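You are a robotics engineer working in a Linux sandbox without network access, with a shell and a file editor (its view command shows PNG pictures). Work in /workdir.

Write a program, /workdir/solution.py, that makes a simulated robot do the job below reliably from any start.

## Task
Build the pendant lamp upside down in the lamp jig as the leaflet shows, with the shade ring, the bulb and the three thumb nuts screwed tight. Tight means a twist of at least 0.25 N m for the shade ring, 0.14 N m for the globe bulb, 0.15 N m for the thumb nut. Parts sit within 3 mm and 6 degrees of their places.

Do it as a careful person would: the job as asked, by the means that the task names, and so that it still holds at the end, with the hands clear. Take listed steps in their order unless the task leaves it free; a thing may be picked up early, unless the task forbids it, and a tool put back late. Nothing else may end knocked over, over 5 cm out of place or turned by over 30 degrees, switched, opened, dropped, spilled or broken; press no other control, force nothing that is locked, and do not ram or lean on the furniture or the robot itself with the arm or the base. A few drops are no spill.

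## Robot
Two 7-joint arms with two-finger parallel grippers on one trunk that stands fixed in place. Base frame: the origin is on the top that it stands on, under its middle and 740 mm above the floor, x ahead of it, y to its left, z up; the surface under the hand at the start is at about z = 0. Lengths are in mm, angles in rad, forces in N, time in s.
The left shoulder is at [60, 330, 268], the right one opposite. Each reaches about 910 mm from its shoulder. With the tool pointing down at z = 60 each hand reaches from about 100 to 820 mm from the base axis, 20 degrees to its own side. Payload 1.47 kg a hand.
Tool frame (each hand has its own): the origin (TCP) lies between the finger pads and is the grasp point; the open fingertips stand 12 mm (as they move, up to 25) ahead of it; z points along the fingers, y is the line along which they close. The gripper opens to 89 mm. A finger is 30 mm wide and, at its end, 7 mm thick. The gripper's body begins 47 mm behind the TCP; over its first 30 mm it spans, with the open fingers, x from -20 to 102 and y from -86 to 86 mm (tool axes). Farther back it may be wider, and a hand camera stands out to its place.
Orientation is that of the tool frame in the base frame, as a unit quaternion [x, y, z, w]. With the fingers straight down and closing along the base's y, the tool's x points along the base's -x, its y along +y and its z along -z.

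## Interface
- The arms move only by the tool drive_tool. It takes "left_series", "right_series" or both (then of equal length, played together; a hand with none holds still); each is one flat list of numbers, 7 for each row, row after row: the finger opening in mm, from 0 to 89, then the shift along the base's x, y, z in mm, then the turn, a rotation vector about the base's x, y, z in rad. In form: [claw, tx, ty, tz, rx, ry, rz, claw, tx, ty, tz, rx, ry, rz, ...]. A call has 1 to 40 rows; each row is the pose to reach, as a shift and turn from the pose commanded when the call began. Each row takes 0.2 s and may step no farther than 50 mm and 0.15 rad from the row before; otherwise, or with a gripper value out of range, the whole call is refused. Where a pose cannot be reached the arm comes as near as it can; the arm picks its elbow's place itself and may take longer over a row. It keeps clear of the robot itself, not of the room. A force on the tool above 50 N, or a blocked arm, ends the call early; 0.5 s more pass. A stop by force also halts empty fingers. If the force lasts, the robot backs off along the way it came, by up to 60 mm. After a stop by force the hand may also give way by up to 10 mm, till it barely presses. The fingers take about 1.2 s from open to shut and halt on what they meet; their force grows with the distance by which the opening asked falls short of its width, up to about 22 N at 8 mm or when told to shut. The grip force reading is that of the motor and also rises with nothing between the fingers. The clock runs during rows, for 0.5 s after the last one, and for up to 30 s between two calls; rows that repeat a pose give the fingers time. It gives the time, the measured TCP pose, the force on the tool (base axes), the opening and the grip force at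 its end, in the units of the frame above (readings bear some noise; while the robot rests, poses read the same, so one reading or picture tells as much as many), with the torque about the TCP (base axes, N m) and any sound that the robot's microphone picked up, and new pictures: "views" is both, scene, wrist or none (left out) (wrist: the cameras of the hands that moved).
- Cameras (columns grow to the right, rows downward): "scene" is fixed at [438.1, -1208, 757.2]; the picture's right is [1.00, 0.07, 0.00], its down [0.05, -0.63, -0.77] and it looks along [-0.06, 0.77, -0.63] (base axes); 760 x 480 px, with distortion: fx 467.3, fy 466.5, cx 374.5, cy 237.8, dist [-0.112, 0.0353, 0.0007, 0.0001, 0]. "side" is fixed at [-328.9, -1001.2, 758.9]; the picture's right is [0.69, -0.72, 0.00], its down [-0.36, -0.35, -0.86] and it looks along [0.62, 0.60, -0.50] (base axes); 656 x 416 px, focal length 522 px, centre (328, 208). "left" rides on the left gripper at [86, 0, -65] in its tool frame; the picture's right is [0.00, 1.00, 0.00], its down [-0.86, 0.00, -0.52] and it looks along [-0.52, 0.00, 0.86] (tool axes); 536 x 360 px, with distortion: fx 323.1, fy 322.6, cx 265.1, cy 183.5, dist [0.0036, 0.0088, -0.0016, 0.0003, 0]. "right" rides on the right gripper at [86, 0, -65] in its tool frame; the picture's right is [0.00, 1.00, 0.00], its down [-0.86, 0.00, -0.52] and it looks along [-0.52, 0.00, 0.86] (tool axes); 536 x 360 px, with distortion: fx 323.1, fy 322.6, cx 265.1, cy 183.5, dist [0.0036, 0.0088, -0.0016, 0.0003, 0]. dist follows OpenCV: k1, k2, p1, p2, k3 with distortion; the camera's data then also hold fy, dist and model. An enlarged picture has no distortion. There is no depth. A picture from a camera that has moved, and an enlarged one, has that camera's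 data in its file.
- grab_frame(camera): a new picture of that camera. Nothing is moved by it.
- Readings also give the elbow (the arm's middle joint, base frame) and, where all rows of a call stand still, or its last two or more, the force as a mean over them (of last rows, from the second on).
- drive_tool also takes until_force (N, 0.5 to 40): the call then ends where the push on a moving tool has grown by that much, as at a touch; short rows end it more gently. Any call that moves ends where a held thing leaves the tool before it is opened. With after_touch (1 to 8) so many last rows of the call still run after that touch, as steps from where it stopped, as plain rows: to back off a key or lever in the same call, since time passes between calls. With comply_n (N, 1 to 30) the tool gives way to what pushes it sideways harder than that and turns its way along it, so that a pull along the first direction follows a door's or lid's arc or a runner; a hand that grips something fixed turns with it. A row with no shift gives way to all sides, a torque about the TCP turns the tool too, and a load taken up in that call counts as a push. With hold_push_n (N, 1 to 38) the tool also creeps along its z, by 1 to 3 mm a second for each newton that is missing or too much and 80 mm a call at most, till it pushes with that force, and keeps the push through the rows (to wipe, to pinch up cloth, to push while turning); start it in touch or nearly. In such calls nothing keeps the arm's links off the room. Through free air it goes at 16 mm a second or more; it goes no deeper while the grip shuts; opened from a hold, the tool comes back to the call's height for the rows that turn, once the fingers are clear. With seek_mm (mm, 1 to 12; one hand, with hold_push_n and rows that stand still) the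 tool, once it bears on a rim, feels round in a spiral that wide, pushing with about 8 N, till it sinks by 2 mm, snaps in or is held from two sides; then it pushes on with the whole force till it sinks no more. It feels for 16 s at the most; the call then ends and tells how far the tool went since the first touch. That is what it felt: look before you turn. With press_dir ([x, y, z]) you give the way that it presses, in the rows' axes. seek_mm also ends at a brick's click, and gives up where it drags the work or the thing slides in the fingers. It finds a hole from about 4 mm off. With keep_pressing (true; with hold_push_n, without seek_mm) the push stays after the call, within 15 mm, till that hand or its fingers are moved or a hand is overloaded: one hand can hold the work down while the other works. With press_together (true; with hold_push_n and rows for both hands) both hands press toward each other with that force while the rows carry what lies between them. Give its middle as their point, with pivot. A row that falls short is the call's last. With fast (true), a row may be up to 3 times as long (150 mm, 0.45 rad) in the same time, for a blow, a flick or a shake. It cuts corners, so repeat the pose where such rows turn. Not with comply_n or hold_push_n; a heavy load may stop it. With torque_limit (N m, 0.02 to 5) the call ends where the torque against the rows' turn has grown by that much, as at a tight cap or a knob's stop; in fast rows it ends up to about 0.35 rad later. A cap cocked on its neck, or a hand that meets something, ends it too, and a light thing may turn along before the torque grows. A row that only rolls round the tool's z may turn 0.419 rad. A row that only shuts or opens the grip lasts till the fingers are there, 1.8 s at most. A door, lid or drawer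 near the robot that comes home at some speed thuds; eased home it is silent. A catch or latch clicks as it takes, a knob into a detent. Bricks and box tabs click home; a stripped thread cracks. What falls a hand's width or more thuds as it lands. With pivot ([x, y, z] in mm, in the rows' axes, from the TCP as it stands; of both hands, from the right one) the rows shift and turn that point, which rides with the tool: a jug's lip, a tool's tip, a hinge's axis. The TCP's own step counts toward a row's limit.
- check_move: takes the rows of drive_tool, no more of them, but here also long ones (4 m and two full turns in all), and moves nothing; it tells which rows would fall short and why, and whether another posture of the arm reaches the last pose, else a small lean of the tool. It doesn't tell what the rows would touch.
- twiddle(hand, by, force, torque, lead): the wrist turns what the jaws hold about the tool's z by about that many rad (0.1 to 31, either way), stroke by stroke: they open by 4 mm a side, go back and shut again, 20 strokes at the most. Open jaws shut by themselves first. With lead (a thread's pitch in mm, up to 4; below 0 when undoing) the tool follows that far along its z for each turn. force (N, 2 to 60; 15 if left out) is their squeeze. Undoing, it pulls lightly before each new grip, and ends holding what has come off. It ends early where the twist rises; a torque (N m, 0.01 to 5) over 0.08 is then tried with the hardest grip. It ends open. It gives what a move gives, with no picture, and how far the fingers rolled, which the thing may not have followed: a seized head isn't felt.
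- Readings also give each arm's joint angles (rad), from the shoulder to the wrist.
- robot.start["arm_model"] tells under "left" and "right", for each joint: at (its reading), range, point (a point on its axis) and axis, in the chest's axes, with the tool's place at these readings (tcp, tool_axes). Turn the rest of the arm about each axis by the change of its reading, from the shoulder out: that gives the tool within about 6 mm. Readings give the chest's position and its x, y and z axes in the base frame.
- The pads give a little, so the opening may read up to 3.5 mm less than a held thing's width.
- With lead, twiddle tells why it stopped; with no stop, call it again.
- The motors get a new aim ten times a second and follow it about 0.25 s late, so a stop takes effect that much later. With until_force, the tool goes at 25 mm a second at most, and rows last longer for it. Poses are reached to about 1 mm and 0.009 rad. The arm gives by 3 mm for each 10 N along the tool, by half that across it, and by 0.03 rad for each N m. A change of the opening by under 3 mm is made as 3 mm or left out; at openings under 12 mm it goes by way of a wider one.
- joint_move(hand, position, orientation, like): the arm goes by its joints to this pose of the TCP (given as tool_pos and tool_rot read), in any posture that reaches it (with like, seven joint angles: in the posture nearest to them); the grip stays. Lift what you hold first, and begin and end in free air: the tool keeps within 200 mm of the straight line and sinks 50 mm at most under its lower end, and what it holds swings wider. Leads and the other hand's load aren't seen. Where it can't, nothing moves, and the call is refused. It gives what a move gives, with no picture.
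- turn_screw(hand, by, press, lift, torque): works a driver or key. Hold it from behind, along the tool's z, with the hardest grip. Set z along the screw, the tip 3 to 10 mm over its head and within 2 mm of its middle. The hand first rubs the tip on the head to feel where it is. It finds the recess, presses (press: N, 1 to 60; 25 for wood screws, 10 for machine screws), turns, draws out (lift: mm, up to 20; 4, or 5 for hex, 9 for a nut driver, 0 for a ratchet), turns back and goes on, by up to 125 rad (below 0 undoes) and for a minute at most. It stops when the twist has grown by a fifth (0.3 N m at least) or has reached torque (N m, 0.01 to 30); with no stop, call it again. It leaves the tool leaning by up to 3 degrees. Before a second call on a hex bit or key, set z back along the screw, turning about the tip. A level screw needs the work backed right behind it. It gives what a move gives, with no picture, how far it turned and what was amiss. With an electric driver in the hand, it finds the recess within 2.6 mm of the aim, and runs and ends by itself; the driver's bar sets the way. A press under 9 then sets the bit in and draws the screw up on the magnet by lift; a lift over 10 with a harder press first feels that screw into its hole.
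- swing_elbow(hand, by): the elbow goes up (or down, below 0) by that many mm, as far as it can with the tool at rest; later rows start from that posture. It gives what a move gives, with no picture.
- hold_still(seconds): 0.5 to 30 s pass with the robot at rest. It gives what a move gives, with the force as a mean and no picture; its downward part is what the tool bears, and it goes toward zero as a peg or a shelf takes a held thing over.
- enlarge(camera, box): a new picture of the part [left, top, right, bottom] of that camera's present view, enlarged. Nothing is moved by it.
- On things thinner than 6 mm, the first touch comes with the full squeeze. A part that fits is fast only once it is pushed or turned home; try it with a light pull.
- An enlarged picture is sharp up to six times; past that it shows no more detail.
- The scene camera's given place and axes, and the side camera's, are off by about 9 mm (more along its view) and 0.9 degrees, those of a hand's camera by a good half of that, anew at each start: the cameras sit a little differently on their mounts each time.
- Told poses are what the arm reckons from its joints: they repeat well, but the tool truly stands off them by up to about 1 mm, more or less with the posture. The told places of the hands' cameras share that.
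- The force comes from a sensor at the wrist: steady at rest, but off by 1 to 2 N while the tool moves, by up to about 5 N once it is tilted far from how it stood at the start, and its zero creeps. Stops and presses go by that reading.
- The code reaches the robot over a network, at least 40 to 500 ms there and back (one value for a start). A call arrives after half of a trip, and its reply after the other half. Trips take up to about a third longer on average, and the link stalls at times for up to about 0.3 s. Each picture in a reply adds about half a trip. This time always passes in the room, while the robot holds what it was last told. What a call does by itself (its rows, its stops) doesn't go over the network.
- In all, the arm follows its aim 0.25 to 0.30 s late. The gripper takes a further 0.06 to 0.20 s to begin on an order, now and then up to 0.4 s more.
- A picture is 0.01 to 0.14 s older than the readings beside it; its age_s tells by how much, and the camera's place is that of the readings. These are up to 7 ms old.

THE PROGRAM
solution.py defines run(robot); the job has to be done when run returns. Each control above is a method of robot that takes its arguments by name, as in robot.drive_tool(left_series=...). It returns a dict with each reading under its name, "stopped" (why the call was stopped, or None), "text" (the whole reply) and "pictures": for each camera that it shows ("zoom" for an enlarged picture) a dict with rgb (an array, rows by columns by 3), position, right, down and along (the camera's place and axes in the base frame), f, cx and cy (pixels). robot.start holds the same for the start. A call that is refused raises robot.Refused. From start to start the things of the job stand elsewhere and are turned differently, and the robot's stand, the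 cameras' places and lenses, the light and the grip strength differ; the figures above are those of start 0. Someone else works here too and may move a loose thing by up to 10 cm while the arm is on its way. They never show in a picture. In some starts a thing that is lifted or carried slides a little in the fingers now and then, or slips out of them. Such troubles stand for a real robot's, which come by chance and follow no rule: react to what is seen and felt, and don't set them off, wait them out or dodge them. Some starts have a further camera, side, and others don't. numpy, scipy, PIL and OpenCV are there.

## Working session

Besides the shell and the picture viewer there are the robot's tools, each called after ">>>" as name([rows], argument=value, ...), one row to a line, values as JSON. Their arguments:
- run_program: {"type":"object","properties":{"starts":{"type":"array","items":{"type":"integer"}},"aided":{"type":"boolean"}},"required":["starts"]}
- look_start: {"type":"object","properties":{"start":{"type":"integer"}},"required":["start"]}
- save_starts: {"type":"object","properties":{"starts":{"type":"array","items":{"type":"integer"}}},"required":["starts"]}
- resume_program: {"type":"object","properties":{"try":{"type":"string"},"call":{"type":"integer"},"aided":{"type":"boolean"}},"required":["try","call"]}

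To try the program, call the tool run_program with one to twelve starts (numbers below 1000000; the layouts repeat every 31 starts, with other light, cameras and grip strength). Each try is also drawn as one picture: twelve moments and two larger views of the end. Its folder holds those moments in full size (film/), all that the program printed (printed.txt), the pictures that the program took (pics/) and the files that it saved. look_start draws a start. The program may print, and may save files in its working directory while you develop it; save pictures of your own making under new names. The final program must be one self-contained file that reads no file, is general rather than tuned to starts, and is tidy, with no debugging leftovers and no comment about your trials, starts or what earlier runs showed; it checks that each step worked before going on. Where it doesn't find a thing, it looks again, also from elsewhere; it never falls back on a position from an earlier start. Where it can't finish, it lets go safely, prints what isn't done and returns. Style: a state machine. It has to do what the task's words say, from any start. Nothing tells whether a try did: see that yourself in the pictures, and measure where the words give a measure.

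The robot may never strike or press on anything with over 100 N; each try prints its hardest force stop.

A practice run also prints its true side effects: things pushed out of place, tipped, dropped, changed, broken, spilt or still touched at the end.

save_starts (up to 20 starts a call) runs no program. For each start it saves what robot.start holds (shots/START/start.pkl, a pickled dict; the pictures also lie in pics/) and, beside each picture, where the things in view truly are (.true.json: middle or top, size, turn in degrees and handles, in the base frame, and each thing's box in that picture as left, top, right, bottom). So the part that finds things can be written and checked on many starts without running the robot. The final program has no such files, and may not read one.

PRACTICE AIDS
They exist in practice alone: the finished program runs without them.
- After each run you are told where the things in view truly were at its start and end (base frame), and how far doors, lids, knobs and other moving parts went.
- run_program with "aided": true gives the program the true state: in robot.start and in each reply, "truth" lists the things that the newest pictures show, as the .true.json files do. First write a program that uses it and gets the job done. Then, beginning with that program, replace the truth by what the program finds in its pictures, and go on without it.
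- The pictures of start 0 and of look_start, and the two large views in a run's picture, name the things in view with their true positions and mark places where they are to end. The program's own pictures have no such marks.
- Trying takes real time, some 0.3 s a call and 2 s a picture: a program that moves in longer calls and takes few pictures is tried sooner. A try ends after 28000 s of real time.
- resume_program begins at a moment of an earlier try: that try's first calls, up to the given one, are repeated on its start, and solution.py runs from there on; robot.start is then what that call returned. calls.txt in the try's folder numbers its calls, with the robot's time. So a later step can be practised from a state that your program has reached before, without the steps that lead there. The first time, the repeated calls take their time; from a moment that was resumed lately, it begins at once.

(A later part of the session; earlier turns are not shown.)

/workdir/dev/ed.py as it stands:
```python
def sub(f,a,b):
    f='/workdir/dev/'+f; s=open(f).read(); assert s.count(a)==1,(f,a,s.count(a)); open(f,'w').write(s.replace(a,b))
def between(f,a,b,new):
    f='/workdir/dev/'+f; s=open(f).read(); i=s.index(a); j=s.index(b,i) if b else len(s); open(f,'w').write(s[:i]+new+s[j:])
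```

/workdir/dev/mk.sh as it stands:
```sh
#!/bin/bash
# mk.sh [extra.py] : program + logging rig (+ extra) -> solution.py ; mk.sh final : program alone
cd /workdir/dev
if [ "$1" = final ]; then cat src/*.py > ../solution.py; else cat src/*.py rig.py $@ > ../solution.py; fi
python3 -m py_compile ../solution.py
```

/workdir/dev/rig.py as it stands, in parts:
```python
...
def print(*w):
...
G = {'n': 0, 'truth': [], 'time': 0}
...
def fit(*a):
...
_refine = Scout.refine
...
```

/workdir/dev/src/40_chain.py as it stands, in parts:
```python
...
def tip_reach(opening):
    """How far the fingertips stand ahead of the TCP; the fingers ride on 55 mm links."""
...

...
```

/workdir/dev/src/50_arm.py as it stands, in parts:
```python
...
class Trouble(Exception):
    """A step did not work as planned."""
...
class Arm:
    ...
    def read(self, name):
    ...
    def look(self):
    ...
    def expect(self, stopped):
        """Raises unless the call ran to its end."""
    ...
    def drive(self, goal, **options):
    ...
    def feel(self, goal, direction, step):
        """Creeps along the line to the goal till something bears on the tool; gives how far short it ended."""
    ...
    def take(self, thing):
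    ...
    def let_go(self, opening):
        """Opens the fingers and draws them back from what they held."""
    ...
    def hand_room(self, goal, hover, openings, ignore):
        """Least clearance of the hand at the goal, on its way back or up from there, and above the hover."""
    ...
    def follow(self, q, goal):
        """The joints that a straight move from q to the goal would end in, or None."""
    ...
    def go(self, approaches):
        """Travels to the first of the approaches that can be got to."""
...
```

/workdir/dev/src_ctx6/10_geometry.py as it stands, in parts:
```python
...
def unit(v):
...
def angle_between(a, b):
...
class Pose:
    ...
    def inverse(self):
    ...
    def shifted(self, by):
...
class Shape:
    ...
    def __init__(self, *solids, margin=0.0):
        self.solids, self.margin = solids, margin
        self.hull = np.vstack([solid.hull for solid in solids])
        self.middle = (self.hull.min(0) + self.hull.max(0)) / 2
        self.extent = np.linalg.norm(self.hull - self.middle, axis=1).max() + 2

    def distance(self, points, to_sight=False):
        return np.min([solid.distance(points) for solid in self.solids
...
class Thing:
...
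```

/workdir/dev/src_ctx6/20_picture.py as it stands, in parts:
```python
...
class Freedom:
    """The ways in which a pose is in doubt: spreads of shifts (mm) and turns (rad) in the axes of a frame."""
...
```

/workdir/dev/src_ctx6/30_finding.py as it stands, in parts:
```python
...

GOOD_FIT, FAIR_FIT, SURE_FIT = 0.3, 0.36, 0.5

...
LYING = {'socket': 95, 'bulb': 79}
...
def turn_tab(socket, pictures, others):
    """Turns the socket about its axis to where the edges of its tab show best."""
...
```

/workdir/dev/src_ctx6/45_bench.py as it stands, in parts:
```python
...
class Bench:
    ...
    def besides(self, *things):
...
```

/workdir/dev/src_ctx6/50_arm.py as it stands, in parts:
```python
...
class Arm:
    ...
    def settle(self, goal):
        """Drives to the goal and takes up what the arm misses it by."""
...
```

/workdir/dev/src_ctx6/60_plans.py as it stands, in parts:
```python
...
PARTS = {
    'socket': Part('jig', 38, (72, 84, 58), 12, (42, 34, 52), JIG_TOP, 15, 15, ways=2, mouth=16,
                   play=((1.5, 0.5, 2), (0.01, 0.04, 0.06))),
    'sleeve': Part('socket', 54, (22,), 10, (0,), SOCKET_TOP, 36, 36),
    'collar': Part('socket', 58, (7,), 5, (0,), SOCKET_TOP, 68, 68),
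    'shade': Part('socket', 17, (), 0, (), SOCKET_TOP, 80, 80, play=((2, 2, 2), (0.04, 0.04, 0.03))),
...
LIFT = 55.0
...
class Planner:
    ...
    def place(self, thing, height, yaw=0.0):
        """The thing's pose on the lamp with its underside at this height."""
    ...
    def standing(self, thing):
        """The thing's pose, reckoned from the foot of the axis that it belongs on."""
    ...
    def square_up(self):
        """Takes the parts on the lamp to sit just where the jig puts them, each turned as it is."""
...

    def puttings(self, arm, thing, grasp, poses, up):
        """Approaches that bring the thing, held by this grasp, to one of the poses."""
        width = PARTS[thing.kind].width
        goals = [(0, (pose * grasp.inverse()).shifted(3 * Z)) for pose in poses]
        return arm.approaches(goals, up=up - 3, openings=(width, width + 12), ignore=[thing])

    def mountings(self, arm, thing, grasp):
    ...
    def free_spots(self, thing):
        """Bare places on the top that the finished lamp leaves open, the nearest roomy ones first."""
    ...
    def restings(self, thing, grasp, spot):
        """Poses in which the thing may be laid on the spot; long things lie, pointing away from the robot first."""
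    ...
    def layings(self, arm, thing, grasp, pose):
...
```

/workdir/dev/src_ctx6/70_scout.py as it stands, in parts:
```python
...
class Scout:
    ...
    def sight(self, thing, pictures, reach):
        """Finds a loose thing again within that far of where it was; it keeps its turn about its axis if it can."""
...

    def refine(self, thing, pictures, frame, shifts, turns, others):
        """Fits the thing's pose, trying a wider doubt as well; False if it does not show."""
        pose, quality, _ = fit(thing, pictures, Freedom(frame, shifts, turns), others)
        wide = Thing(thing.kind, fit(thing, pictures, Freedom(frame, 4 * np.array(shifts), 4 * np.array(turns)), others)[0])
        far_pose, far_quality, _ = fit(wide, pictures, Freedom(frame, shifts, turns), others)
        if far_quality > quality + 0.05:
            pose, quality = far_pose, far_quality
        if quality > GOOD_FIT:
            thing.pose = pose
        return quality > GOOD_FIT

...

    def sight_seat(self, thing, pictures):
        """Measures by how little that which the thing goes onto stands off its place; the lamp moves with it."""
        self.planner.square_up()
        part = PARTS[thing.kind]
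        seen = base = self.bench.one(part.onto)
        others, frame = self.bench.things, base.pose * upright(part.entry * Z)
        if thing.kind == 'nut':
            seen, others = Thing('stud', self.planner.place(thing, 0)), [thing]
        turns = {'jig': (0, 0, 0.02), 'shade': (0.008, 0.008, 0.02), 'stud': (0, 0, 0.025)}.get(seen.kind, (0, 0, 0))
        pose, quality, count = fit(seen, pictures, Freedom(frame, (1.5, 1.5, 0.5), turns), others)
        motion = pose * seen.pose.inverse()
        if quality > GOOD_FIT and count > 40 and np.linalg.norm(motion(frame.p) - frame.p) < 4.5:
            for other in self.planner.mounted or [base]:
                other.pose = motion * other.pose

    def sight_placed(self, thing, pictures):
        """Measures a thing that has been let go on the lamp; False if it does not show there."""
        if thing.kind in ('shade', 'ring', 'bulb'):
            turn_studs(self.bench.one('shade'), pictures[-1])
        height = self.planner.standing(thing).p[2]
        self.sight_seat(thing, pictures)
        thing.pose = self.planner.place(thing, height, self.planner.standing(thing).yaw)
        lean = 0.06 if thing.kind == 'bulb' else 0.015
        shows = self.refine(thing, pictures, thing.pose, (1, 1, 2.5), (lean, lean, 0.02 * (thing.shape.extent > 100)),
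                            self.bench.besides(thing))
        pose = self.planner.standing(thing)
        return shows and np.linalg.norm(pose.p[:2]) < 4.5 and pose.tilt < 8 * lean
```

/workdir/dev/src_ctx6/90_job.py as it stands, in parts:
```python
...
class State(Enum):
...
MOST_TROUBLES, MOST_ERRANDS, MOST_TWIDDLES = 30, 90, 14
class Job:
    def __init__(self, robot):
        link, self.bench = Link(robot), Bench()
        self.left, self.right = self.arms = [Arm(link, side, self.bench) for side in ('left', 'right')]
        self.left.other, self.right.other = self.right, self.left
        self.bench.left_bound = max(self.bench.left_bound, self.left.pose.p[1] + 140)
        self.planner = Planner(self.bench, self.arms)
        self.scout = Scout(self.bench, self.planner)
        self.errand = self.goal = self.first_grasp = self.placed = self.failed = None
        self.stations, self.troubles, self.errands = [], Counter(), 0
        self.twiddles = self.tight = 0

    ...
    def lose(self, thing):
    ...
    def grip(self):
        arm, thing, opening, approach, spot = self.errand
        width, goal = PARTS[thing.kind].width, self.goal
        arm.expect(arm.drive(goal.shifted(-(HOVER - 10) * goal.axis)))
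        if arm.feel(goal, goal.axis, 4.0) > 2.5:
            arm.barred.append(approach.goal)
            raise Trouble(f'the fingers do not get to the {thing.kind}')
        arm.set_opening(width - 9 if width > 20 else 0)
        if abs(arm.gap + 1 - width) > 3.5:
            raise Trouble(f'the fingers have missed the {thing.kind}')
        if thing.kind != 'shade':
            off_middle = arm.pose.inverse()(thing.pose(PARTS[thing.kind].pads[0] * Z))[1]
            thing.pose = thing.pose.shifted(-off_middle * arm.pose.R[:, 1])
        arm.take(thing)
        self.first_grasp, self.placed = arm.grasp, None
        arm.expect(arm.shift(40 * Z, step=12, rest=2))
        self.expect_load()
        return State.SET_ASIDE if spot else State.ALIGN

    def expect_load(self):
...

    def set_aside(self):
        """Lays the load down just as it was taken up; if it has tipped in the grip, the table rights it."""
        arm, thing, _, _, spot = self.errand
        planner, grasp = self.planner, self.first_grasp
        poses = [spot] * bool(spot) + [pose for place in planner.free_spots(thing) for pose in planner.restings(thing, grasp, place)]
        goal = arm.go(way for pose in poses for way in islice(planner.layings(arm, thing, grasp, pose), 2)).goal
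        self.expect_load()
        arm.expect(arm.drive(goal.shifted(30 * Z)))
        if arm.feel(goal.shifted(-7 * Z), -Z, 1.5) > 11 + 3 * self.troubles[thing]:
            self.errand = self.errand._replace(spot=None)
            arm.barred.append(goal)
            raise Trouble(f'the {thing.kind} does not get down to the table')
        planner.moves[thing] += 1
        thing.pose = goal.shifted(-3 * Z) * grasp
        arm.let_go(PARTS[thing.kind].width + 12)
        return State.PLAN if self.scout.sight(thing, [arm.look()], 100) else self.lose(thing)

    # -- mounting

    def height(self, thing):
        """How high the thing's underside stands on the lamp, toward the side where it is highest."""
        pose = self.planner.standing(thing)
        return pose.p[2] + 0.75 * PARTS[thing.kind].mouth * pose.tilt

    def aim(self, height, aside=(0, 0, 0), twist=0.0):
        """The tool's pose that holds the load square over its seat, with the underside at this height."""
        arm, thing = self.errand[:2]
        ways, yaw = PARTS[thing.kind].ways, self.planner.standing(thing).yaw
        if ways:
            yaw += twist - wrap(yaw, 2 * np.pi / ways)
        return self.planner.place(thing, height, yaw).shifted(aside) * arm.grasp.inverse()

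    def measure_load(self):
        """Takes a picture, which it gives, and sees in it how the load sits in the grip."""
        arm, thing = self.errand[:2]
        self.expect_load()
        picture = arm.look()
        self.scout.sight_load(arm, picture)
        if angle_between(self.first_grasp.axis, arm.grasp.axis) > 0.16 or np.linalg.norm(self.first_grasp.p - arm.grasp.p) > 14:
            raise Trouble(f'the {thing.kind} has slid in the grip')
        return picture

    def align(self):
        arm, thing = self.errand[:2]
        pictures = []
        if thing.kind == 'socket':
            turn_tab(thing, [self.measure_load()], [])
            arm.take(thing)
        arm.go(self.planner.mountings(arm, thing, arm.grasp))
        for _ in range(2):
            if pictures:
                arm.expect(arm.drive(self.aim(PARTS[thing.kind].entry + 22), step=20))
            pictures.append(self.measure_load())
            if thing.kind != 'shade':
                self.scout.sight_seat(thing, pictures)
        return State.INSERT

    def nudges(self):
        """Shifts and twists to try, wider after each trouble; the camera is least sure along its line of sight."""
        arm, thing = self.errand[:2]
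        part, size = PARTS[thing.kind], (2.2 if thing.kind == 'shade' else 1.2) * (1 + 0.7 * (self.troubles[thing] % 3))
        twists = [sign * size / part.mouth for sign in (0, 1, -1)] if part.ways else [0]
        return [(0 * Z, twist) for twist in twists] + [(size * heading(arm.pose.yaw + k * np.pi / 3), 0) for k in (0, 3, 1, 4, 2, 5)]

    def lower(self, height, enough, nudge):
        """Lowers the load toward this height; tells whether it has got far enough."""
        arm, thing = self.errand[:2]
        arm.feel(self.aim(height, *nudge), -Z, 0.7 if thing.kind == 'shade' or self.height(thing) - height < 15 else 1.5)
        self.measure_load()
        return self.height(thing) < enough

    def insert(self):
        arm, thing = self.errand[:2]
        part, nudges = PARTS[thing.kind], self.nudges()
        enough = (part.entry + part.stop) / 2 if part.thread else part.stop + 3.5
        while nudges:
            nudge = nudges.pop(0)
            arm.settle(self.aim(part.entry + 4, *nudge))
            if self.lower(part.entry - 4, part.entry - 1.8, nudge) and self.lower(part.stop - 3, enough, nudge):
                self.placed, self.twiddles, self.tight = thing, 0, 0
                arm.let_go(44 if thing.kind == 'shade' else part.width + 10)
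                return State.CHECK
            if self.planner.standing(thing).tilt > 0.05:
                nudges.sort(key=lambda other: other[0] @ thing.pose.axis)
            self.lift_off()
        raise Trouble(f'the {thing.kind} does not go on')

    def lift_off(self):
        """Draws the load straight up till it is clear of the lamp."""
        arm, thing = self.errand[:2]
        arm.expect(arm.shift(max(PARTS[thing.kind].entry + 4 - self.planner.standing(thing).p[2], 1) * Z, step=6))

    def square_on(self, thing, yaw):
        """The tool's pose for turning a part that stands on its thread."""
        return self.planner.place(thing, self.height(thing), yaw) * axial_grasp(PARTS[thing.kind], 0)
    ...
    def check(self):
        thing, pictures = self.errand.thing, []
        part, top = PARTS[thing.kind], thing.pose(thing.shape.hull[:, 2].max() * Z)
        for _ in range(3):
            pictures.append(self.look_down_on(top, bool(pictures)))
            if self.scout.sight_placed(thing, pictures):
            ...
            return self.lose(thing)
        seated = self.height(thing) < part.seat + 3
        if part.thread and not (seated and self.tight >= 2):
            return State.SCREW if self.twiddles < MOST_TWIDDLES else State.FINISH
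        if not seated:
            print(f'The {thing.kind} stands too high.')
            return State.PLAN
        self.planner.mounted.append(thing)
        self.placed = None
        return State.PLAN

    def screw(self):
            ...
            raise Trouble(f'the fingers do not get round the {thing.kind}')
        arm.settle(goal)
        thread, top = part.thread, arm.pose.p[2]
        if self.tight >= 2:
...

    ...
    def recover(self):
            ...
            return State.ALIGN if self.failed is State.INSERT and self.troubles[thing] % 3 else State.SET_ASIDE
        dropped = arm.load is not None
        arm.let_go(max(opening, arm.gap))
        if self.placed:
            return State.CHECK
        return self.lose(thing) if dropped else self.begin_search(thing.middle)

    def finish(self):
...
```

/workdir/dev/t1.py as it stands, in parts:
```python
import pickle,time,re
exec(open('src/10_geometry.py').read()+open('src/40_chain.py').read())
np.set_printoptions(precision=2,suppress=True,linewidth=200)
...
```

```bash
cd /workdir/dev && cat > /tmp/ed2.py <<'EOF'
exec(open('/workdir/dev/ed.py').read())
f='src/30_finding.py'
sub(f,"GOOD_FIT, FAIR_FIT, SURE_FIT = 0.3, 0.36, 0.5","FAINT_FIT, GOOD_FIT, FAIR_FIT, SURE_FIT = 0.2, 0.3, 0.36, 0.5")
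f='src/70_scout.py'
between(f,"    def refine(self","    def sight_seat(",'''    def refine(self, thing, pictures, frame, shifts, turns, least):
        """Fits the thing's pose, trying a wider doubt as well; False if it shows less well than that."""
        others = self.bench.besides(thing)
        pose, quality, _ = fit(thing, pictures, Freedom(frame, shifts, turns), others)
        wide = Thing(thing.kind, fit(thing, pictures, Freedom(frame, 4 * np.array(shifts), 4 * np.array(turns)), others)[0])
        far_pose, far_quality, _ = fit(wide, pictures, Freedom(frame, shifts, turns), others)
        if far_quality > quality + 0.05:
            pose, quality = far_pose, far_quality
        if quality > least:
            thing.pose = pose
        return quality > least

    def sight_load(self, arm, picture):
        """Measures how the load sits in the grip."""
        thing, tool = arm.load, picture.tool
        thing.pose = tool * arm.grasp
        axis = thing.pose.axis
        across = unit(np.cross(tool.R[:, 1], axis))
        frame = Pose(tool(Z * (tip_reach(arm.gap) - 8)), np.column_stack([across, np.cross(axis, across), axis]))
        if not self.refine(thing, [picture], frame, *PARTS[thing.kind].play, FAINT_FIT):
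            raise Trouble(f'the {thing.kind} does not show in the grip')
        arm.grasp = tool.inverse() * thing.pose

    def sight_tab(self, arm, picture):
        """Finds which way the tab of the socket in the grip stands."""
        for _ in range(2):
            turn_tab(arm.load, [picture], [])
            arm.grasp = picture.tool.inverse() * arm.load.pose
            self.sight_load(arm, picture)

''')
sub(f,"""(lean, lean, 0.02 * (thing.shape.extent > 100)),
                            self.bench.besides(thing))""","""(lean, lean, 0.02 * (thing.shape.extent > 100)), GOOD_FIT)""")
sub('rig.py',"def refine(self, thing, pictures, frame, shifts, turns, others):\n    G['q'] = []; before = thing.pose; ok = _refine(self, thing, pictures, frame, shifts, turns, others)",
 "def refine(self, thing, pictures, frame, shifts, turns, least):\n    G['q'] = []; others = self.bench.besides(thing); before = thing.pose; ok = _refine(self, thing, pictures, frame, shifts, turns, least)")
EOF
python3 /tmp/ed2.py; cat dry.py; cat fake.py | head -120; cat smoke.py; cat dryall.sh
```

```text
# kinematic dry run of the whole state machine with perception stubbed out
exec(open('/workdir/dev/t7.py').read())
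class Sim(Fake):
    def drive_tool(s,**kw):
        r=Fake.drive_tool(s,**kw); j=s.job
        for h in('left','right'):
            if j.errand and j.errand.arm.side==h:
                w=PARTS[j.errand.thing.kind].width
                if s.r[h+'_finger_gap']<w-4 and j.errand.arm.opening<w-4: s.r[h+'_finger_gap']=r[h+'_finger_gap']=w-1
        return r
    def twiddle(s,hand,**kw):
        t=s.job.errand.thing; d=s.job.height(t)-PARTS[t.kind].seat
        Fake.drive_tool(s,**{hand+'_series':[PARTS[t.kind].width+8,0,0,-d,0,0,0]})
        return dict(s.reply(30),stopped='rose to the torque asked for')
Arm.look=lambda self:None
Scout.sight=lambda *a:True; Scout.sight_load=lambda *a:None; Scout.sight_seat=lambda s,*a:s.planner.square_up()
def sp(self,t,p):
    P=PARTS[t.kind]; rel=self.planner.place(t,0).inverse()*t.pose
    if rel.p[2]<P.seat: t.pose=self.planner.place(t,P.seat,rel.yaw)
    return True
Scout.sight_placed=sp; Scout.review=lambda *a:None
def turn_tab(*a): pass
Eye.calibrate=lambda *a:None
def survey(self):
    for arm,y in((self.right,-560),(self.left,330),(self.right,-250)): arm.look_around((360,y,330))
    self.right.park(); self.left.look_around((360,60,330))
    for t in world(S): self.bench.add(t)
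    return State.PLAN
Job.survey=survey; Scout.discover=lambda *a:None
if os.environ.get('V'):
    def wrapst(n):
        f=getattr(Job,n)
        def g(self):
            e=self.errand; print('  ',n,e and (e.arm.side,e.thing.kind,e.spot and e.spot.p,e.arm.pose.p.round(),e.arm.joints)); return f(self)
        setattr(Job,n,g)
    for n in('approach','align','set_aside','check','recover','screw'): wrapst(n)
_route=Arm.route; seen=set(); VIA=[0]
def route(self,goal,q):
    r=_route(self,goal,q); key=(self.side,*self.pose.p.round(-1))
    if r and len(r[1])>1: VIA[0]+=1
    if r is None and key not in seen:
        seen.add(key); d=self.ascent(goal,q); a=[self.ascent(self.pose,self.joints,-b*self.pose.axis) for b in(0,45,90)]
        print(f'NOROUTE {self.side} {self.load and self.load.kind} {self.pose.p.round()}->{goal.p.round()} q0 {self.joints} q1 {q} tops',[round(x[-1][0].p[2]) if x else None for x in a+[d]],np.array(self.clearances(np.array([a[0][-1][1],d[-1][1]]))).round().tolist())
    return r
Arm.route=route
for S in [int(a) for a in sys.argv[1:]]:
    t0=time.time(); r=Sim(S); j=r.job=Job(r); print('START',S); j.run(); print(S,'errands',j.errands,'sim',round(r.t),'cpu',round(time.time()-t0),'via',VIA,'barred',[len(a.barred) for a in j.arms],flush=True)
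# kinematic stand-in for the robot (planning checks only)
class FakeRefused(Exception): pass
class Fake:
    Refused=FakeRefused
    def __init__(s,start):
        s.start=pickle.load(open(f'/workdir/shots/{start}/start.pkl','rb')); s.r=dict(s.start)
        chest=Pose(s.r['chest position'],np.array(s.r['chest axes']).T)
        s.ch={h:Chain(s.r['arm_model'][h],chest) for h in('left','right')}; s.q={h:np.array(s.r[h+'_joint angles']) for h in s.ch}; s.t=0; s.watch=None
        for h in s.ch: s.put(h,s.q[h])
    def put(s,h,q):
        s.q[h]=q; p,R,_,_=s.ch[h].forward(q)
        s.r[h+'_tool_pos']=p[0].round(1).tolist(); s.r[h+'_tool_rot']=Rotation.from_matrix(R[0]).as_quat().tolist(); s.r[h+'_joint angles']=q.tolist()
    def reply(s,dt): s.t+=dt; return dict(s.r,time=round(s.t,1),stopped=None,text='')
    def joint_move(s,hand,position,orientation,like):
        q,ok=s.ch[hand].solve(np.array([like]),np.array(position),Rotation.from_quat(orientation).as_matrix(),list(range(7)))
        if not ok[0]: raise FakeRefused('ik')
        dt=np.abs(q[0]-s.q[hand]).max()/0.8+0.7; s.put(hand,q[0]); return s.reply(dt)
    def drive_tool(s,left_series=None,right_series=None,**kw):
        for h,ser in(('left',left_series),('right',right_series)):
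            if ser is None: continue
            p,R,_,_=s.ch[h].forward(s.q[h]); rows=np.reshape(ser,(-1,7))
            for row in rows:
                q,ok=s.ch[h].solve(s.q[h][None],p[0]+row[1:4],turn(row[4:])@R[0],list(range(7)))
                if not ok[0]: print('FAKE: falls short',h,p[0]+row[1:4])
                s.put(h,q[0]); s.r[h+'_finger_gap']=min(row[0],88.8)
        return s.reply(0.2*len(rows)+0.5)
    def twiddle(s,**kw): return s.reply(5)
import os,pickle,sys
os.makedirs('/tmp/smoke',exist_ok=True); os.chdir('/tmp/smoke')
exec(open('/workdir/solution.py').read()); exec(open('/workdir/dev/fake.py').read())
SV=pickle.load(open('/workdir/runs/027_start0/survey.pkl','rb'))
class S(Fake):
    k=0
    def grab_frame(s,camera):
        c=[x for x in SV if x[0]==camera]; s.c=getattr(s,'c',{}); i=s.c.get(camera,0); s.c[camera]=i+1
        if i>len(c)+2: raise SystemExit('enough')
        side,d,p,g=c[i%len(c)]
        s.r[camera+'_tool_pos']=list(p)
        return dict(s.reply(0.3),pictures={camera:d},truth=[])
run(S(0))
cd /workdir; (python3 dev/dry.py $(seq 0 2 30) > /tmp/a.txt 2>&1 & python3 dev/dry.py $(seq 1 2 30) > /tmp/b.txt 2>&1; wait)
cat /tmp/a.txt /tmp/b.txt | grep -v "^START\|lamp is built" | sed 's/  */ /g' | cut -c1-240 | uniq -c | head -90
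```

```bash
cd /workdir && awk '/APPROACH.*guard/{f=1} f' runs/030_start9/log.txt | cut -c1-200 | head -90
```

```text
APPROACH t=826.2 real=4745 right guard spot=None
  #405 829.0 drive r p[405.7,-128.0,245.8] F[-0.2,-0.1,-1.2] M[0.01,-0.04,0.0] g41.9 
  #406 831.4 joint r p[394.5,-489.1,173.6] F[0.3,-0.2,-1.2] M[0.05,0.03,0.0] g41.9 
  #407 833.0 drive r p[393.4,-490.8,159.3] F[0.0,-0.2,-0.9] M[0.03,0.0,0.0] g41.9 
   sight@408 150 [(0.55, 778)] moved [1.  0.2 2.3] guard [ 394.8 -490.     1.3] tilt 0.0 ERR [1.9 0.4 2.3] yawerr 0 truetilt 0 
GRIP t=833.0 real=4765 
  #409 834.2 drive r p[394.5,-490.3,151.1] F[-0.1,0.4,-1.2] M[-0.03,-0.02,0.01] g41.9 
  #410 837.3 driveF r p[394.9,-490.4,103.1] F[0.0,0.1,-1.0] M[-0.01,-0.01,0.01] g41.9 
  #411 839.1 driveF r p[394.6,-489.6,81.1] F[0.0,0.1,-1.2] M[-0.02,-0.01,0.0] g41.9 
  #412 840.7 drive r p[394.5,-489.5,81.1] F[-0.3,-0.1,-0.9] M[-0.22,0.03,-0.04] g23.9 
  #413 842.5 drive r p[394.8,-489.9,121.0] F[0.1,-0.1,-2.4] M[0.02,0.0,0.0] g23.9 
ALIGN t=842.5 real=4802 
  #414 844.1 drive r p[394.0,-489.4,255.9] F[0.1,0.1,-2.2] M[-0.01,0.01,0.0] g23.9 
  #415 846.7 joint r p[406.6,-129.3,323.7] F[0.1,0.0,-2.3] M[0.01,0.0,0.0] g23.9 
   fit49@416 (0.45, 526) 0.45 moved [-0.7 -0.3 -1.1] guard [ 406.4 -129.5  242.8] tilt 0.2 ERR [1.3 1.  0.8] yawerr -0 truetilt 0 
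   seat25@416 (0.56, 182) moved [ 1.4  1.5 -0.6] shade [ 406.5 -128.2   94.3] tilt 0.1 ERR [ 0.6  0.9 -0.7] yawerr -0 truetilt 0 yaw -51.2
  #417 848.3 drive r p[407.4,-128.0,291.1] F[-0.3,-0.1,-2.6] M[0.01,-0.07,0.0] g23.9 
   fit50@418 (0.46, 526) 0.46 moved [0.3 0.1 0.1] guard [ 407.5 -128.1  210.3] tilt 0.3 ERR [1.5 0.4 1.3] yawerr -0 truetilt 0 
   seat26@418 (0.56, 372) moved [ 0.9  1.3 -0.3] shade [ 406.5 -128.2   94.5] tilt 0.3 ERR [ 0.3  0.8 -0.5] yawerr -0 truetilt 0 yaw -51.2
INSERT t=848.3 real=4835 
  #419 849.7 drive r p[405.2,-128.2,274.2] F[-0.4,0.1,-2.7] M[-0.02,-0.07,0.0] g23.9 
  #420 851.2 drive r p[406.3,-127.9,272.8] F[-0.1,-0.1,-2.6] M[0.01,-0.03,-0.01] g23.9 
  #421 852.0 drive r p[406.4,-128.0,272.7] F[0.0,-0.2,-2.5] M[0.03,-0.02,0.0] g23.9 
  #422 854.8 driveF r p[405.4,-128.2,266.1] F[-0.2,0.0,-2.3] M[0.0,-0.05,0.0] g23.9 
   fit51@423 (0.47, 529) 0.47 moved [0.8 0.2 0.9] guard [ 406.1 -128.   186.2] tilt 0.1 ERR [1.2 0.4 2.2] yawerr -0 truetilt 0 
   lower 90.0 [0. 0. 0.] 0.0 height 92.3 SHORT
  #424 856.3 drive r p[405.3,-128.2,271.8] F[-0.1,0.1,-2.4] M[-0.01,-0.04,0.01] g23.9 
  #425 857.1 drive r p[405.2,-128.3,272.6] F[-0.1,0.1,-2.5] M[-0.01,-0.03,0.01] g23.9 
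  #426 857.9 drive r p[405.2,-128.3,272.4] F[0.0,0.2,-2.5] M[-0.01,-0.02,0.0] g23.9 
  #427 860.8 driveF r p[404.4,-128.9,263.8] F[0.2,0.0,-2.4] M[0.03,-0.03,-0.01] g23.9 
   fit52@428 (0.48, 508) 0.49 moved [-0.5 -0.   0. ] guard [ 406.5 -128.6  184. ] tilt 1.5 ERR [1.7 0.7 3. ] yawerr 0 truetilt 2 
   lower 90.0 [0. 0. 0.] 0.01 height 91.2 ok
  #429 864.5 driveF r p[405.5,-128.3,256.3] F[0.5,0.2,-1.5] M[-0.03,0.01,-0.01] g23.9 
  #430 866.0 driveF r p[405.8,-128.2,256.1] F[0.0,0.0,-0.8] M[-0.03,-0.03,0.0] g23.9 stopped in row 4 (right hand): TOUCH
   fit53@431 (0.48, 506) 0.48 moved [ 0.   0.4 -0.7] guard [ 406.2 -128.3  175.6] tilt 0.5 ERR [1.2 0.5 1.6] yawerr 0 truetilt 0 
   lower 77.0 [0. 0. 0.] 0.01 height 81.9 ok
  #432 867.7 drive r p[405.8,-128.2,256.0] F[0.1,-0.1,-1.2] M[0.01,0.0,0.0] g34.0 
  #433 869.1 drive r p[405.5,-128.5,336.0] F[-0.1,-0.2,-1.0] M[0.05,-0.03,0.01] g34.0 
   height guard 81.9
CHECK t=869.1 real=4987 
   seat27@434 (0.51, 240) moved [ 0.7  0.3 -0.9] shade [ 406.  -127.9   93.9] tilt 0.8 ERR [ 0.  -0.6 -1.1] yawerr -0 truetilt 0 yaw -51.5
   fit54@434 (0.58, 727) 0.58 moved [0.2 1.3 1.7] guard [ 406.2 -127.8  176.7] tilt 0.3 ERR [1.5 0.6 2.7] yawerr 0 truetilt 0 
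>> The guard stands too high.
   height guard 83.9
PLAN t=869.1 real=4989 
APPROACH t=869.1 real=4991 right guard spot=None
  #435 872.2 drive r p[405.6,-128.4,336.1] F[0.1,-0.2,-1.0] M[0.04,0.0,0.01] g41.9 
  #436 873.0 joint r p[406.6,-127.9,336.3] F[0.1,-0.1,-1.1] M[0.03,0.0,0.0] g41.9 
GRIP t=873.0 real=5006 
  #438 873.9 drive r p[407.6,-127.4,327.6] F[0.0,0.0,-1.0] M[0.01,-0.02,0.0] g41.9 
  #439 877.1 driveF r p[406.3,-128.0,278.9] F[0.0,-0.1,-0.9] M[0.02,0.0,0.0] g41.9 
  #440 878.8 driveF r p[407.0,-128.2,256.7] F[0.2,0.0,-1.1] M[0.01,0.0,0.01] g41.9 
  #441 880.4 drive r p[406.9,-128.3,256.4] F[-0.2,0.0,-1.0] M[-0.02,0.0,0.0] g23.9 
  #442 882.2 drive r p[406.7,-128.3,296.8] F[0.1,-0.2,-2.4] M[0.03,0.0,0.0] g23.9 
ALIGN t=882.2 real=5051 
  #443 883.1 joint r p[406.0,-130.5,322.2] F[-0.1,0.0,-2.4] M[0.01,-0.04,0.0] g23.9 
   fit55@444 (0.45, 530) 0.45 moved [-0.7 -0.2 -1.4] guard [ 405.9 -129.4  241.1] tilt 1.1 ERR [0.6 0.7 1.1] yawerr 0 truetilt 1 
   seat28@444 (0.57, 193) moved [ 0.7  1.3 -0.3] shade [ 406.5 -128.    94.5] tilt 0.4 ERR [ 0.2 -0.1 -0.5] yawerr 0 truetilt 0 yaw -50.8
  #445 884.7 drive r p[405.9,-128.0,292.0] F[-0.3,-0.6,-1.9] M[0.08,-0.03,0.01] g23.9 
   fit56@446 (0.46, 526) 0.47 moved [0.1 0.1 0. ] guard [ 406.1 -127.6  210.9] tilt 0.8 ERR [0.7 0.6 0.9] yawerr 0 truetilt 0 
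   seat29@446 (0.56, 383) moved [ 0.9  1.3 -0.4] shade [ 406.3 -128.1   94.4] tilt 0.1 ERR [ 0.2 -0.2 -0.6] yawerr 0 truetilt 0 yaw -50.7
INSERT t=884.7 real=5064 
  #447 886.1 drive r p[407.3,-128.5,274.4] F[-0.1,0.0,-2.2] M[0.0,-0.02,0.0] g23.9 
  #448 886.9 drive r p[406.5,-127.6,273.3] F[0.1,-0.1,-2.2] M[0.03,0.01,0.0] g23.9 
  #449 887.7 drive r p[407.2,-129.1,273.5] F[0.1,0.1,-2.1] M[-0.01,0.0,0.0] g23.9 
  #450 890.6 driveF r p[406.8,-127.8,264.9] F[0.2,0.1,-2.2] M[0.01,-0.05,0.03] g23.9 
   fit57@451 (0.49, 521) 0.49 moved [1.1 0.1 1.1] guard [ 406.5 -127.8  184.9] tilt 0.5 ERR [1.9 0.7 1.9] yawerr 0 truetilt 0 
   lower 90.0 [0. 0. 0.] 0.0 height 91.4 ok
  #452 894.3 driveF r p[405.6,-128.4,257.2] F[0.4,-0.4,-1.7] M[0.02,0.05,0.03] g23.9 
  #453 896.1 driveF r p[406.0,-128.2,256.4] F[-0.1,-0.1,-0.5] M[-0.01,0.0,0.02] g23.9 stopped in row 6 (right hand): TOUCH
  #454 897.6 driveF r p[405.9,-128.3,256.4] F[0.2,-0.1,-0.5] M[0.01,-0.05,0.0] g23.9 stopped in row 5 (right hand): TOUCH
   fit58@455 (0.51, 514) 0.5 moved [0.2 0.7 0.3] guard [ 406.2 -127.8  176.7] tilt 0.5 ERR [1.5 0.9 2.7] yawerr 0 truetilt 0 
   lower 77.0 [0. 0. 0.] 0.0 height 83.1 ok
  #456 899.6 drive r p[405.9,-128.3,256.4] F[0.1,0.0,-1.0] M[0.01,0.0,0.01] g34.0 
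  #457 901.0 drive r p[405.3,-129.3,336.5] F[-0.3,-0.5,-0.9] M[0.07,-0.07,0.0] g34.0 
   height guard 83.1
CHECK t=901.0 real=5193 
   seat30@458 (0.56, 251) moved [ 0.   2.2 -1. ] shade [ 405.5 -128.2   93.8] tilt 0.5 ERR [-0.6  1.3 -1.2] yawerr 1 truetilt 0 yaw -50.0
   fit59@458 (0.58, 736) 0.58 moved [ 0.6 -0.2  1.3] guard [ 405.9 -127.6  177.3] tilt 0.4 ERR [1.3 0.7 3.3] yawerr 0 truetilt 0 
>> The guard stands too high.
   height guard 84.7
PLAN t=901.0 real=5196 
APPROACH t=901.0 real=5197 right guard spot=None
  #459 904.5 drive r p[404.9,-129.1,336.3] F[-0.1,-0.1,-0.9] M[0.01,-0.02,0.0] g41.9 
  #460 905.3 joint r p[407.2,-127.9,336.6] F[0.0,0.1,-1.0] M[-0.01,0.0,0.01] g41.9 
GRIP t=905.3 real=5214 
  #462 906.2 drive r p[406.9,-127.9,327.4] F[0.1,0.2,-1.0] M[-0.02,0.0,0.01] g41.9 
  #463 909.4 driveF r p[406.6,-128.2,279.3] F[-0.1,-0.2,-1.0] M[0.04,-0.03,0.0] g41.9 
  #464 911.1 driveF r p[405.8,-127.8,257.4] F[0.0,0.0,-0.6] M[0.0,-0.01,0.0] g41.9 
  #465 912.7 drive r p[406.3,-127.8,258.4] F[0.1,0.0,-0.6] M[0.01,-0.06,0.0] g23.9 
```

```bash
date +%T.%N; sleep 4; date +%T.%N
```

```text
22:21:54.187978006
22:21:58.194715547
```

```bash
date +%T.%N; sleep 4; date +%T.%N
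```

```text
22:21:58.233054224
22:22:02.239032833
```

```bash
cd /workdir/dev && cat > /tmp/ed3.py <<'EOF'
exec(open('/workdir/dev/ed.py').read())
f='src/90_job.py'
sub(f,"""        self.errand = self.goal = self.first_grasp = self.placed = self.failed = None
        self.stations, self.troubles, self.errands = [], Counter(), 0
""","""        self.errand = self.goal = self.first_grasp = self.origin = self.placed = self.failed = None
        self.stations, self.troubles, self.errands, self.bias = [], Counter(), 0, 0 * Z
""")
sub(f,"if arm.feel(goal, goal.axis, 4.0) > 2.5:\n            arm.barred","if arm.feel(goal, goal.axis, 4.0) > 3.5:\n            arm.barred")
sub(f,"""        arm.take(thing)
        self.first_grasp, self.placed = arm.grasp, None
""","""        if thing is not self.placed:
            self.origin = thing.pose
        arm.take(thing)
        self.first_grasp, self.placed, self.bias = arm.grasp, None, 0 * Z
""")
between(f,"    def set_aside(self)","    # -- mounting",'''    def set_aside(self):
        """Lays the load down just as it was taken up; if it has tipped in the grip, the table rights it."""
        arm, thing, _, _, spot = self.errand
        planner, grasp = self.planner, self.first_grasp
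        poses = [spot] * bool(spot) + [pose for place in planner.free_spots(thing) for pose in planner.restings(thing, grasp, place)]
        poses += [self.origin] * (thing.kind not in LYING)
        goal = arm.go(way for pose in poses for way in islice(planner.layings(arm, thing, grasp, pose), 2)).goal
        self.expect_load()
        arm.expect(arm.drive(goal.shifted((LIFT - 6 if thing.kind in LYING else 30) * Z)))
        if arm.feel(goal.shifted(-7 * Z), -Z, 1.5) > (LIFT if thing.kind in LYING else 11 + 3 * self.troubles[thing]):
            self.errand = self.errand._replace(spot=None)
            arm.barred.append(goal)
            raise Trouble(f'the {thing.kind} does not get down to the table')
        planner.moves[thing] += 1
        thing.pose = goal.shifted(-3 * Z) * grasp
        arm.let_go(PARTS[thing.kind].width + 12)
        return State.PLAN if self.scout.sight(thing, [arm.look()], 100) else self.lose(thing)

''')
sub(f,"""        return self.planner.place(thing, height, yaw).shifted(aside) * arm.grasp.inverse()
""","""        return self.planner.place(thing, height, yaw).shifted(self.bias + aside) * arm.grasp.inverse()
""")
between(f,"    def measure_load(self)","    def nudges(self)",'''    def measure_load(self):
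        """Takes a picture, which it gives, and sees in it how the load sits in the grip."""
        self.expect_load()
        picture = self.errand.arm.look()
        self.scout.sight_load(self.errand.arm, picture)
        return picture

    def expect_room(self):
        """Raises unless the hand can go all the way down with the load as it now sits in the grip."""
        arm, thing = self.errand[:2]
        goal = self.aim(PARTS[thing.kind].stop + 3)
        room = arm.hand_room(goal, goal, [PARTS[thing.kind].width], self.planner.passable(thing))
        if room < -2 or arm.follow(arm.joints, goal) is None or angle_between(self.first_grasp.axis, arm.grasp.axis) > 0.45:
            raise Trouble(f'the {thing.kind} has slid in the grip')

    def align(self):
        arm, thing = self.errand[:2]
        pictures = []
        if thing.kind == 'socket':
            self.scout.sight_tab(arm, self.measure_load())
        arm.go(self.planner.mountings(arm, thing, arm.grasp))
        for _ in range(2):
            if pictures:
                self.expect_room()
                arm.expect(arm.drive(self.aim(PARTS[thing.kind].entry + 22), step=20))
            pictures.append(self.measure_load())
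            if thing.kind != 'shade':
                self.scout.sight_seat(thing, pictures)
        return State.INSERT

''')
between(f,"    def lower(self","    def lift_off(self)",'''    def lower(self, height, enough, nudge):
        """Lowers the load toward this height; tells whether it has got far enough.
        A small part that catches on an edge tips in the grip, toward the side to which it is off."""
        arm, thing = self.errand[:2]
        arm.feel(self.aim(height, *nudge), -Z, 0.7 if thing.kind == 'shade' or self.height(thing) - height < 15 else 1.5)
        self.measure_load()
        lean = self.planner.standing(thing).tilt
        if lean > 0.04 and not thing.shape.large:
            self.bias = self.bias - 1.1 * unit(thing.pose.axis * (X + Y))
        return self.height(thing) < enough and lean < 0.12

    def insert(self):
        arm, thing = self.errand[:2]
        part, nudges = PARTS[thing.kind], self.nudges()
        enough = (part.entry + part.stop) / 2 if part.thread else part.stop + 3.5
        for _ in range(len(nudges) + 1):
            nudge, bias = nudges[0], self.bias
            self.expect_room()
            arm.expect(arm.drive(self.aim(part.entry + 4, *nudge), step=20))
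            if self.lower(part.entry - 4, part.entry - 1.8, nudge) and self.lower(part.stop - 3, enough, nudge):
                self.placed, self.twiddles, self.tight = thing, 0, 0
                arm.let_go(44 if thing.kind == 'shade' else part.width + 10)
                return State.CHECK
            if self.bias is bias:
                nudges.append(nudges.pop(0))
            self.lift_off()
        self.bias = 0 * Z
        raise Trouble(f'the {thing.kind} does not go on')

''')
sub(f,"""        seated = self.height(thing) < part.seat + 3
""","""        seated = self.height(thing) < part.seat + 3 + part.mouth / 40
""")
sub(f,"""            print(f'The {thing.kind} stands too high.')
            return State.PLAN
        self.planner.mounted.append(thing)
""","""            print(f'The {thing.kind} stands too high.')
            self.troubles[thing] += 1
            return State.PLAN
        self.planner.mounted.append(thing)
        self.planner.square_up()
""")
sub(f,"        arm.settle(goal)\n","        arm.expect(arm.drive(goal))\n")
sub(f,"""        dropped = arm.load is not None
        arm.let_go(max(opening, arm.gap))
""","""        dropped = arm.load is not None
        if dropped and np.linalg.norm(self.planner.standing(thing).p[:2]) < 12:
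            self.placed, self.twiddles, self.tight = thing, 0, 0
            thing.pose = self.planner.place(thing, PARTS[thing.kind].stop, self.planner.standing(thing).yaw)
        arm.let_go(max(opening, arm.gap))
""")
f='src/10_geometry.py'
sub(f,"""        self.extent = np.linalg.norm(self.hull - self.middle, axis=1).max() + 2
""","""        self.extent = np.linalg.norm(self.hull - self.middle, axis=1).max() + 2
        self.large = self.extent > 100
""")
sub('src/70_scout.py',"0.02 * (thing.shape.extent > 100)","0.02 * thing.shape.large")
f='src/60_plans.py'
sub(f,"""    def puttings(self, arm, thing, grasp, poses, up):""","""    def passable(self, thing):
        \"\"\"What the hand need not keep off as it puts the thing on: by a stud, the fingers pass between the guard's wires.\"\"\"
        return [thing, *(other for other in self.mounted if other.kind == 'guard')]

    def puttings(self, arm, thing, grasp, poses, up):""")
sub(f,"openings=(width, width + 12), ignore=[thing])","openings=(width, width + 12), ignore=self.passable(thing))")
EOF
python3 /tmp/ed3.py; cat > var.py <<'EOF'
MOST_TROUBLES = 8; MOST_ERRANDS = 40
EOF
sed -i 's/^def turn_tab(\*a): pass/Scout.sight_tab=lambda *a:None/' dry.py; cat t7.py | head -30; ./mk.sh final; cd ..; time python3 dev/dry.py 0 2>&1 | tail
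```

```text
exec(open('/workdir/dev/dl.py').read()); exec(open('/workdir/dev/fake.py').read())
LY={9:(56,(555,-184),10),13:(46,(566,-278),-1),10:(95,(527,-205),-24),15:(95,(556,-132),83),19:(95,(365,-210),150),25:(95,(421,-235),-102),30:(95,(381,-358),193)}
def world(s):
    T=true_things(s); L=s%31; J={4:(405,270),26:(405,320),16:(305,-130)}.get(L,(405,-130))
    for t in T:
        if t.kind=='socket' and L in LY: d,c,y=LY[L]; t.pose=upright((*c,0),np.radians(y))*resting('socket',d)*upright((0,0,0),np.pi/2)
        if t.kind=='bulb' and L in(9,13): t.pose=t.pose.turned(turn(Z*np.radians(72)),t.middle)
        if t.kind in('shade','guard'): t.pose.p[2]=0
    return T+[Thing('jig',upright((*J,0),np.pi/2))]
if __name__=='__main__' and sys.argv[0].endswith('t7.py'):
  for s in [int(a) for a in sys.argv[1:]]:
    link=Link(Fake(s)); bench=Bench(); L,R=Arm(link,'left',bench),Arm(link,'right',bench); L.other,R.other=R,L
    for t in world(s): bench.add(t)
    pl=Planner(bench,[L,R]); out=[]; t0=time.time(); worst=0
    while pl.loose:
        t1=time.time(); e=pl.next_errand(); worst=max(worst,time.time()-t1)
        if e is None: out.append('STUCK '+pl.loose[0].kind); break
        t=e.thing; tag=f'{e.arm.side[0].upper()}:{t.kind[:4]}'+(f'/{np.degrees(angle_between(e.approach.goal.axis,-Z)):.0f}' if e.approach.goal.axis[2]>-.99 else '')+(f'({e.approach.cost:.0f})' if e.approach.cost>2 else '')
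        if e.spot: out.append(tag+f'>{e.spot.p[0]:.0f},{e.spot.p[1]:.0f}'); t.pose=e.spot; pl.moves[t]+=1
        else:
            g=e.approach.goal.inverse()*t.pose; m=next(pl.mountings(e.arm,t,g)); out.append(tag+(f'[{m.cost:.0f}]' if m.cost>2 else '')); t.pose=(m.goal*g).shifted(Z*(PARTS[t.kind].seat-PARTS[t.kind].stop-3)); pl.mounted.append(t)
        e.arm.parked=False; e.arm.other.parked=True
    print(s,f'{time.time()-t0:.0f}s/{worst:.0f}',' '.join(out),flush=True)
START 0
The lamp is built.
0 errands 17 sim 883 cpu 41 via [0] barred [0, 0]
real	0m41.459s
user	0m40.605s
sys	0m0.196s
```

```bash
cd /workdir/dev && cat > /tmp/ed4.py <<'EOF'
exec(open('/workdir/dev/ed.py').read())
f='src/90_job.py'
sub(f,"self.first_grasp = self.origin = self.placed","self.first_grasp = self.placed")
sub(f,"        self.stations, self.troubles, self.errands, self.bias = [], Counter(), 0, 0 * Z\n","        self.stations, self.origins, self.troubles, self.errands, self.bias = [], {}, Counter(), 0, 0 * Z\n")
sub(f,"""        if thing is not self.placed:
            self.origin = thing.pose
        arm.take(thing)
        self.first_grasp, self.placed, self.bias = arm.grasp, None, 0 * Z
""","""        if thing is self.placed:
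            self.placed = None
        else:
            self.origins[thing] = thing.pose
        arm.take(thing)
        self.first_grasp, self.bias = arm.grasp, 0 * Z
""")
sub(f,"[self.origin] *","[self.origins[thing]] *")
EOF
python3 /tmp/ed4.py; ./mk.sh final; time bash dryall.sh
```

```text
Still running in the background as job /tmp/bash_jobs.1000/3c0b21f494c4 (pid 9965).
```

```bash
cat /tmp/bash_jobs.1000/3c0b21f494c4/stdout /tmp/bash_jobs.1000/3c0b21f494c4/stderr
```

```text
      1 0 errands 17 sim 883 cpu 39 via [0] barred [0, 0]
      1 NOROUTE left shade [463. 194. 109.]->[431. -33. 241.] q0 [ 0.57 0.02 0.02 2.52 -1.18 0.77 -2.47] q1 [ 0.54 0.04 -0.02 2.11 0.9 0.99 -0.26] tops [334, 367, 385, 406] [[84.0, 84.0], [45.0, 45.0]]
      1 2 errands 17 sim 863 cpu 64 via [1] barred [0, 0]
      1 4 errands 18 sim 915 cpu 46 via [1] barred [0, 0]
      1 NOROUTE left None [ 290. -308. 111.]->[ 236. -253. 72.] q0 [ 1.07 0.88 0.27 1.1 -0.22 1.19 -2.62] q1 [ 1.12 0.5 0.28 2.09 -2.17 0.69 2.49] tops [261, 261, 261, 102] [[84.0, 56.0], [45.0, 1.0]]
      1 6 errands 18 sim 889 cpu 44 via [1] barred [1, 0]
      1 8 errands 18 sim 909 cpu 34 via [2] barred [0, 0]
      1 NOROUTE left shade [414. 161. 109.]->[431. -33. 241.] q0 [ 0.77 0.03 0.01 2.49 -0.96 0.96 -2.36] q1 [ 0.54 0.04 -0.02 2.11 0.9 0.99 -0.26] tops [409, 412, 415, 406] [[84.0, 84.0], [45.0, 45.0]]
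      1 NOROUTE left None [460. 350. 370.]->[ 206. -353. 101.] q0 [-0.05 -0.26 0. 1.9 -0. 1.5 -0.31] q1 [0.86 0.85 0.54 1.42 0.12 0.73 1.9 ] tops [415, 415, 460, 101] [[84.0, 67.0], [45.0, 7.0]]
      1 Not done: nut.
      1 10 errands 17 sim 787 cpu 45 via [3] barred [1, 0]
      1 NOROUTE left None [ 405. -130. 206.]->[ 216. -241. 72.] q0 [ 0.93 0.37 0. 1.62 0. 1.15 -0.38] q1 [ 1.41 0.46 0.01 2.13 -2.13 0.62 2.58] tops [416, 416, 416, 87] [[84.0, 63.0], [45.0, 19.0]]
      1 12 errands 18 sim 897 cpu 36 via [5] barred [1, 0]
      1 14 errands 15 sim 825 cpu 28 via [6] barred [0, 0]
      1 16 errands 17 sim 887 cpu 35 via [6] barred [0, 0]
      1 18 errands 15 sim 818 cpu 26 via [6] barred [0, 0]
      1 20 errands 17 sim 873 cpu 34 via [6] barred [0, 0]
      1 22 errands 18 sim 891 cpu 40 via [6] barred [0, 0]
      1 NOROUTE left shade [432. 211. 109.]->[405. -30. 241.] q0 [ 0.37 -0.2 0.02 2.76 -1.7 0.41 -2.5 ] q1 [ 0.65 -0.14 -0.02 2.34 0.98 0.71 -0.07] tops [184, 187, 175, 406] [[84.0, 84.0], [45.0, 45.0]]
     29 ALIGN: the left hand finds no way
      1 NOROUTE left shade [424. 209. 112.]->[406. -19. 245.] q0 [ 0.37 -0.24 0.03 2.79 -1.66 0.41 -2.53] q1 [ 0.62 -0.17 -0.02 2.35 0.97 0.74 -0.07] tops [187, 175, 179, 410] [[84.0, 84.0], [41.0, 45.0]]
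      1 ALIGN: the left hand finds no way
      1 Not done: shade, washer, ring, bulb, guard, nut, nut, nut.
      1 24 errands 35 sim 818 cpu 175 via [6] barred [0, 0]
      1 26 errands 16 sim 836 cpu 40 via [6] barred [0, 0]
      1 28 errands 16 sim 836 cpu 35 via [6] barred [0, 0]
      1 30 errands 19 sim 920 cpu 41 via [6] barred [0, 0]
      1 1 errands 17 sim 870 cpu 29 via [0] barred [0, 0]
      1 3 errands 17 sim 872 cpu 38 via [0] barred [0, 0]
      1 5 errands 17 sim 868 cpu 37 via [0] barred [0, 0]
      1 7 errands 18 sim 903 cpu 36 via [0] barred [0, 0]
      1 NOROUTE left None [ 270. -299. 111.]->[ 216. -243. 72.] q0 [ 1.08 0.81 0.27 1.23 -0.21 1.13 0.56] q1 [ 1.15 0.48 0.29 2.14 -2.14 0.72 2.51] tops [291, 291, 291, 87] [[84.0, 63.0], [42.0, 17.0]]
      1 9 errands 19 sim 898 cpu 41 via [0] barred [1, 0]
      1 NOROUTE left None [ 405. -130. 206.]->[ 216. -255. 72.] q0 [0.93 0.37 0. 1.62 0. 1.15 0.4 ] q1 [ 1.41 0.49 0.01 2.08 -2.1 0.62 2.56] tops [416, 415, 415, 87] [[84.0, 63.0], [45.0, 7.0]]
      1 11 errands 18 sim 912 cpu 39 via [2] barred [1, 0]
      1 13 errands 15 sim 818 cpu 29 via [2] barred [0, 0]
      1 15 errands 16 sim 840 cpu 26 via [2] barred [0, 0]
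      1 17 errands 18 sim 880 cpu 42 via [3] barred [1, 0]
      1 19 errands 20 sim 954 cpu 39 via [3] barred [1, 0]
      1 21 errands 17 sim 878 cpu 30 via [3] barred [0, 0]
      1 Not done: guard, nut, nut, nut.
      1 23 errands 11 sim 484 cpu 23 via [3] barred [0, 0]
      1 25 errands 16 sim 861 cpu 23 via [3] barred [0, 0]
      1 27 errands 16 sim 840 cpu 33 via [3] barred [0, 0]
      1 29 errands 16 sim 828 cpu 29 via [3] barred [0, 0]

real	12m41.934s
user	20m39.776s
sys	0m5.140s
```

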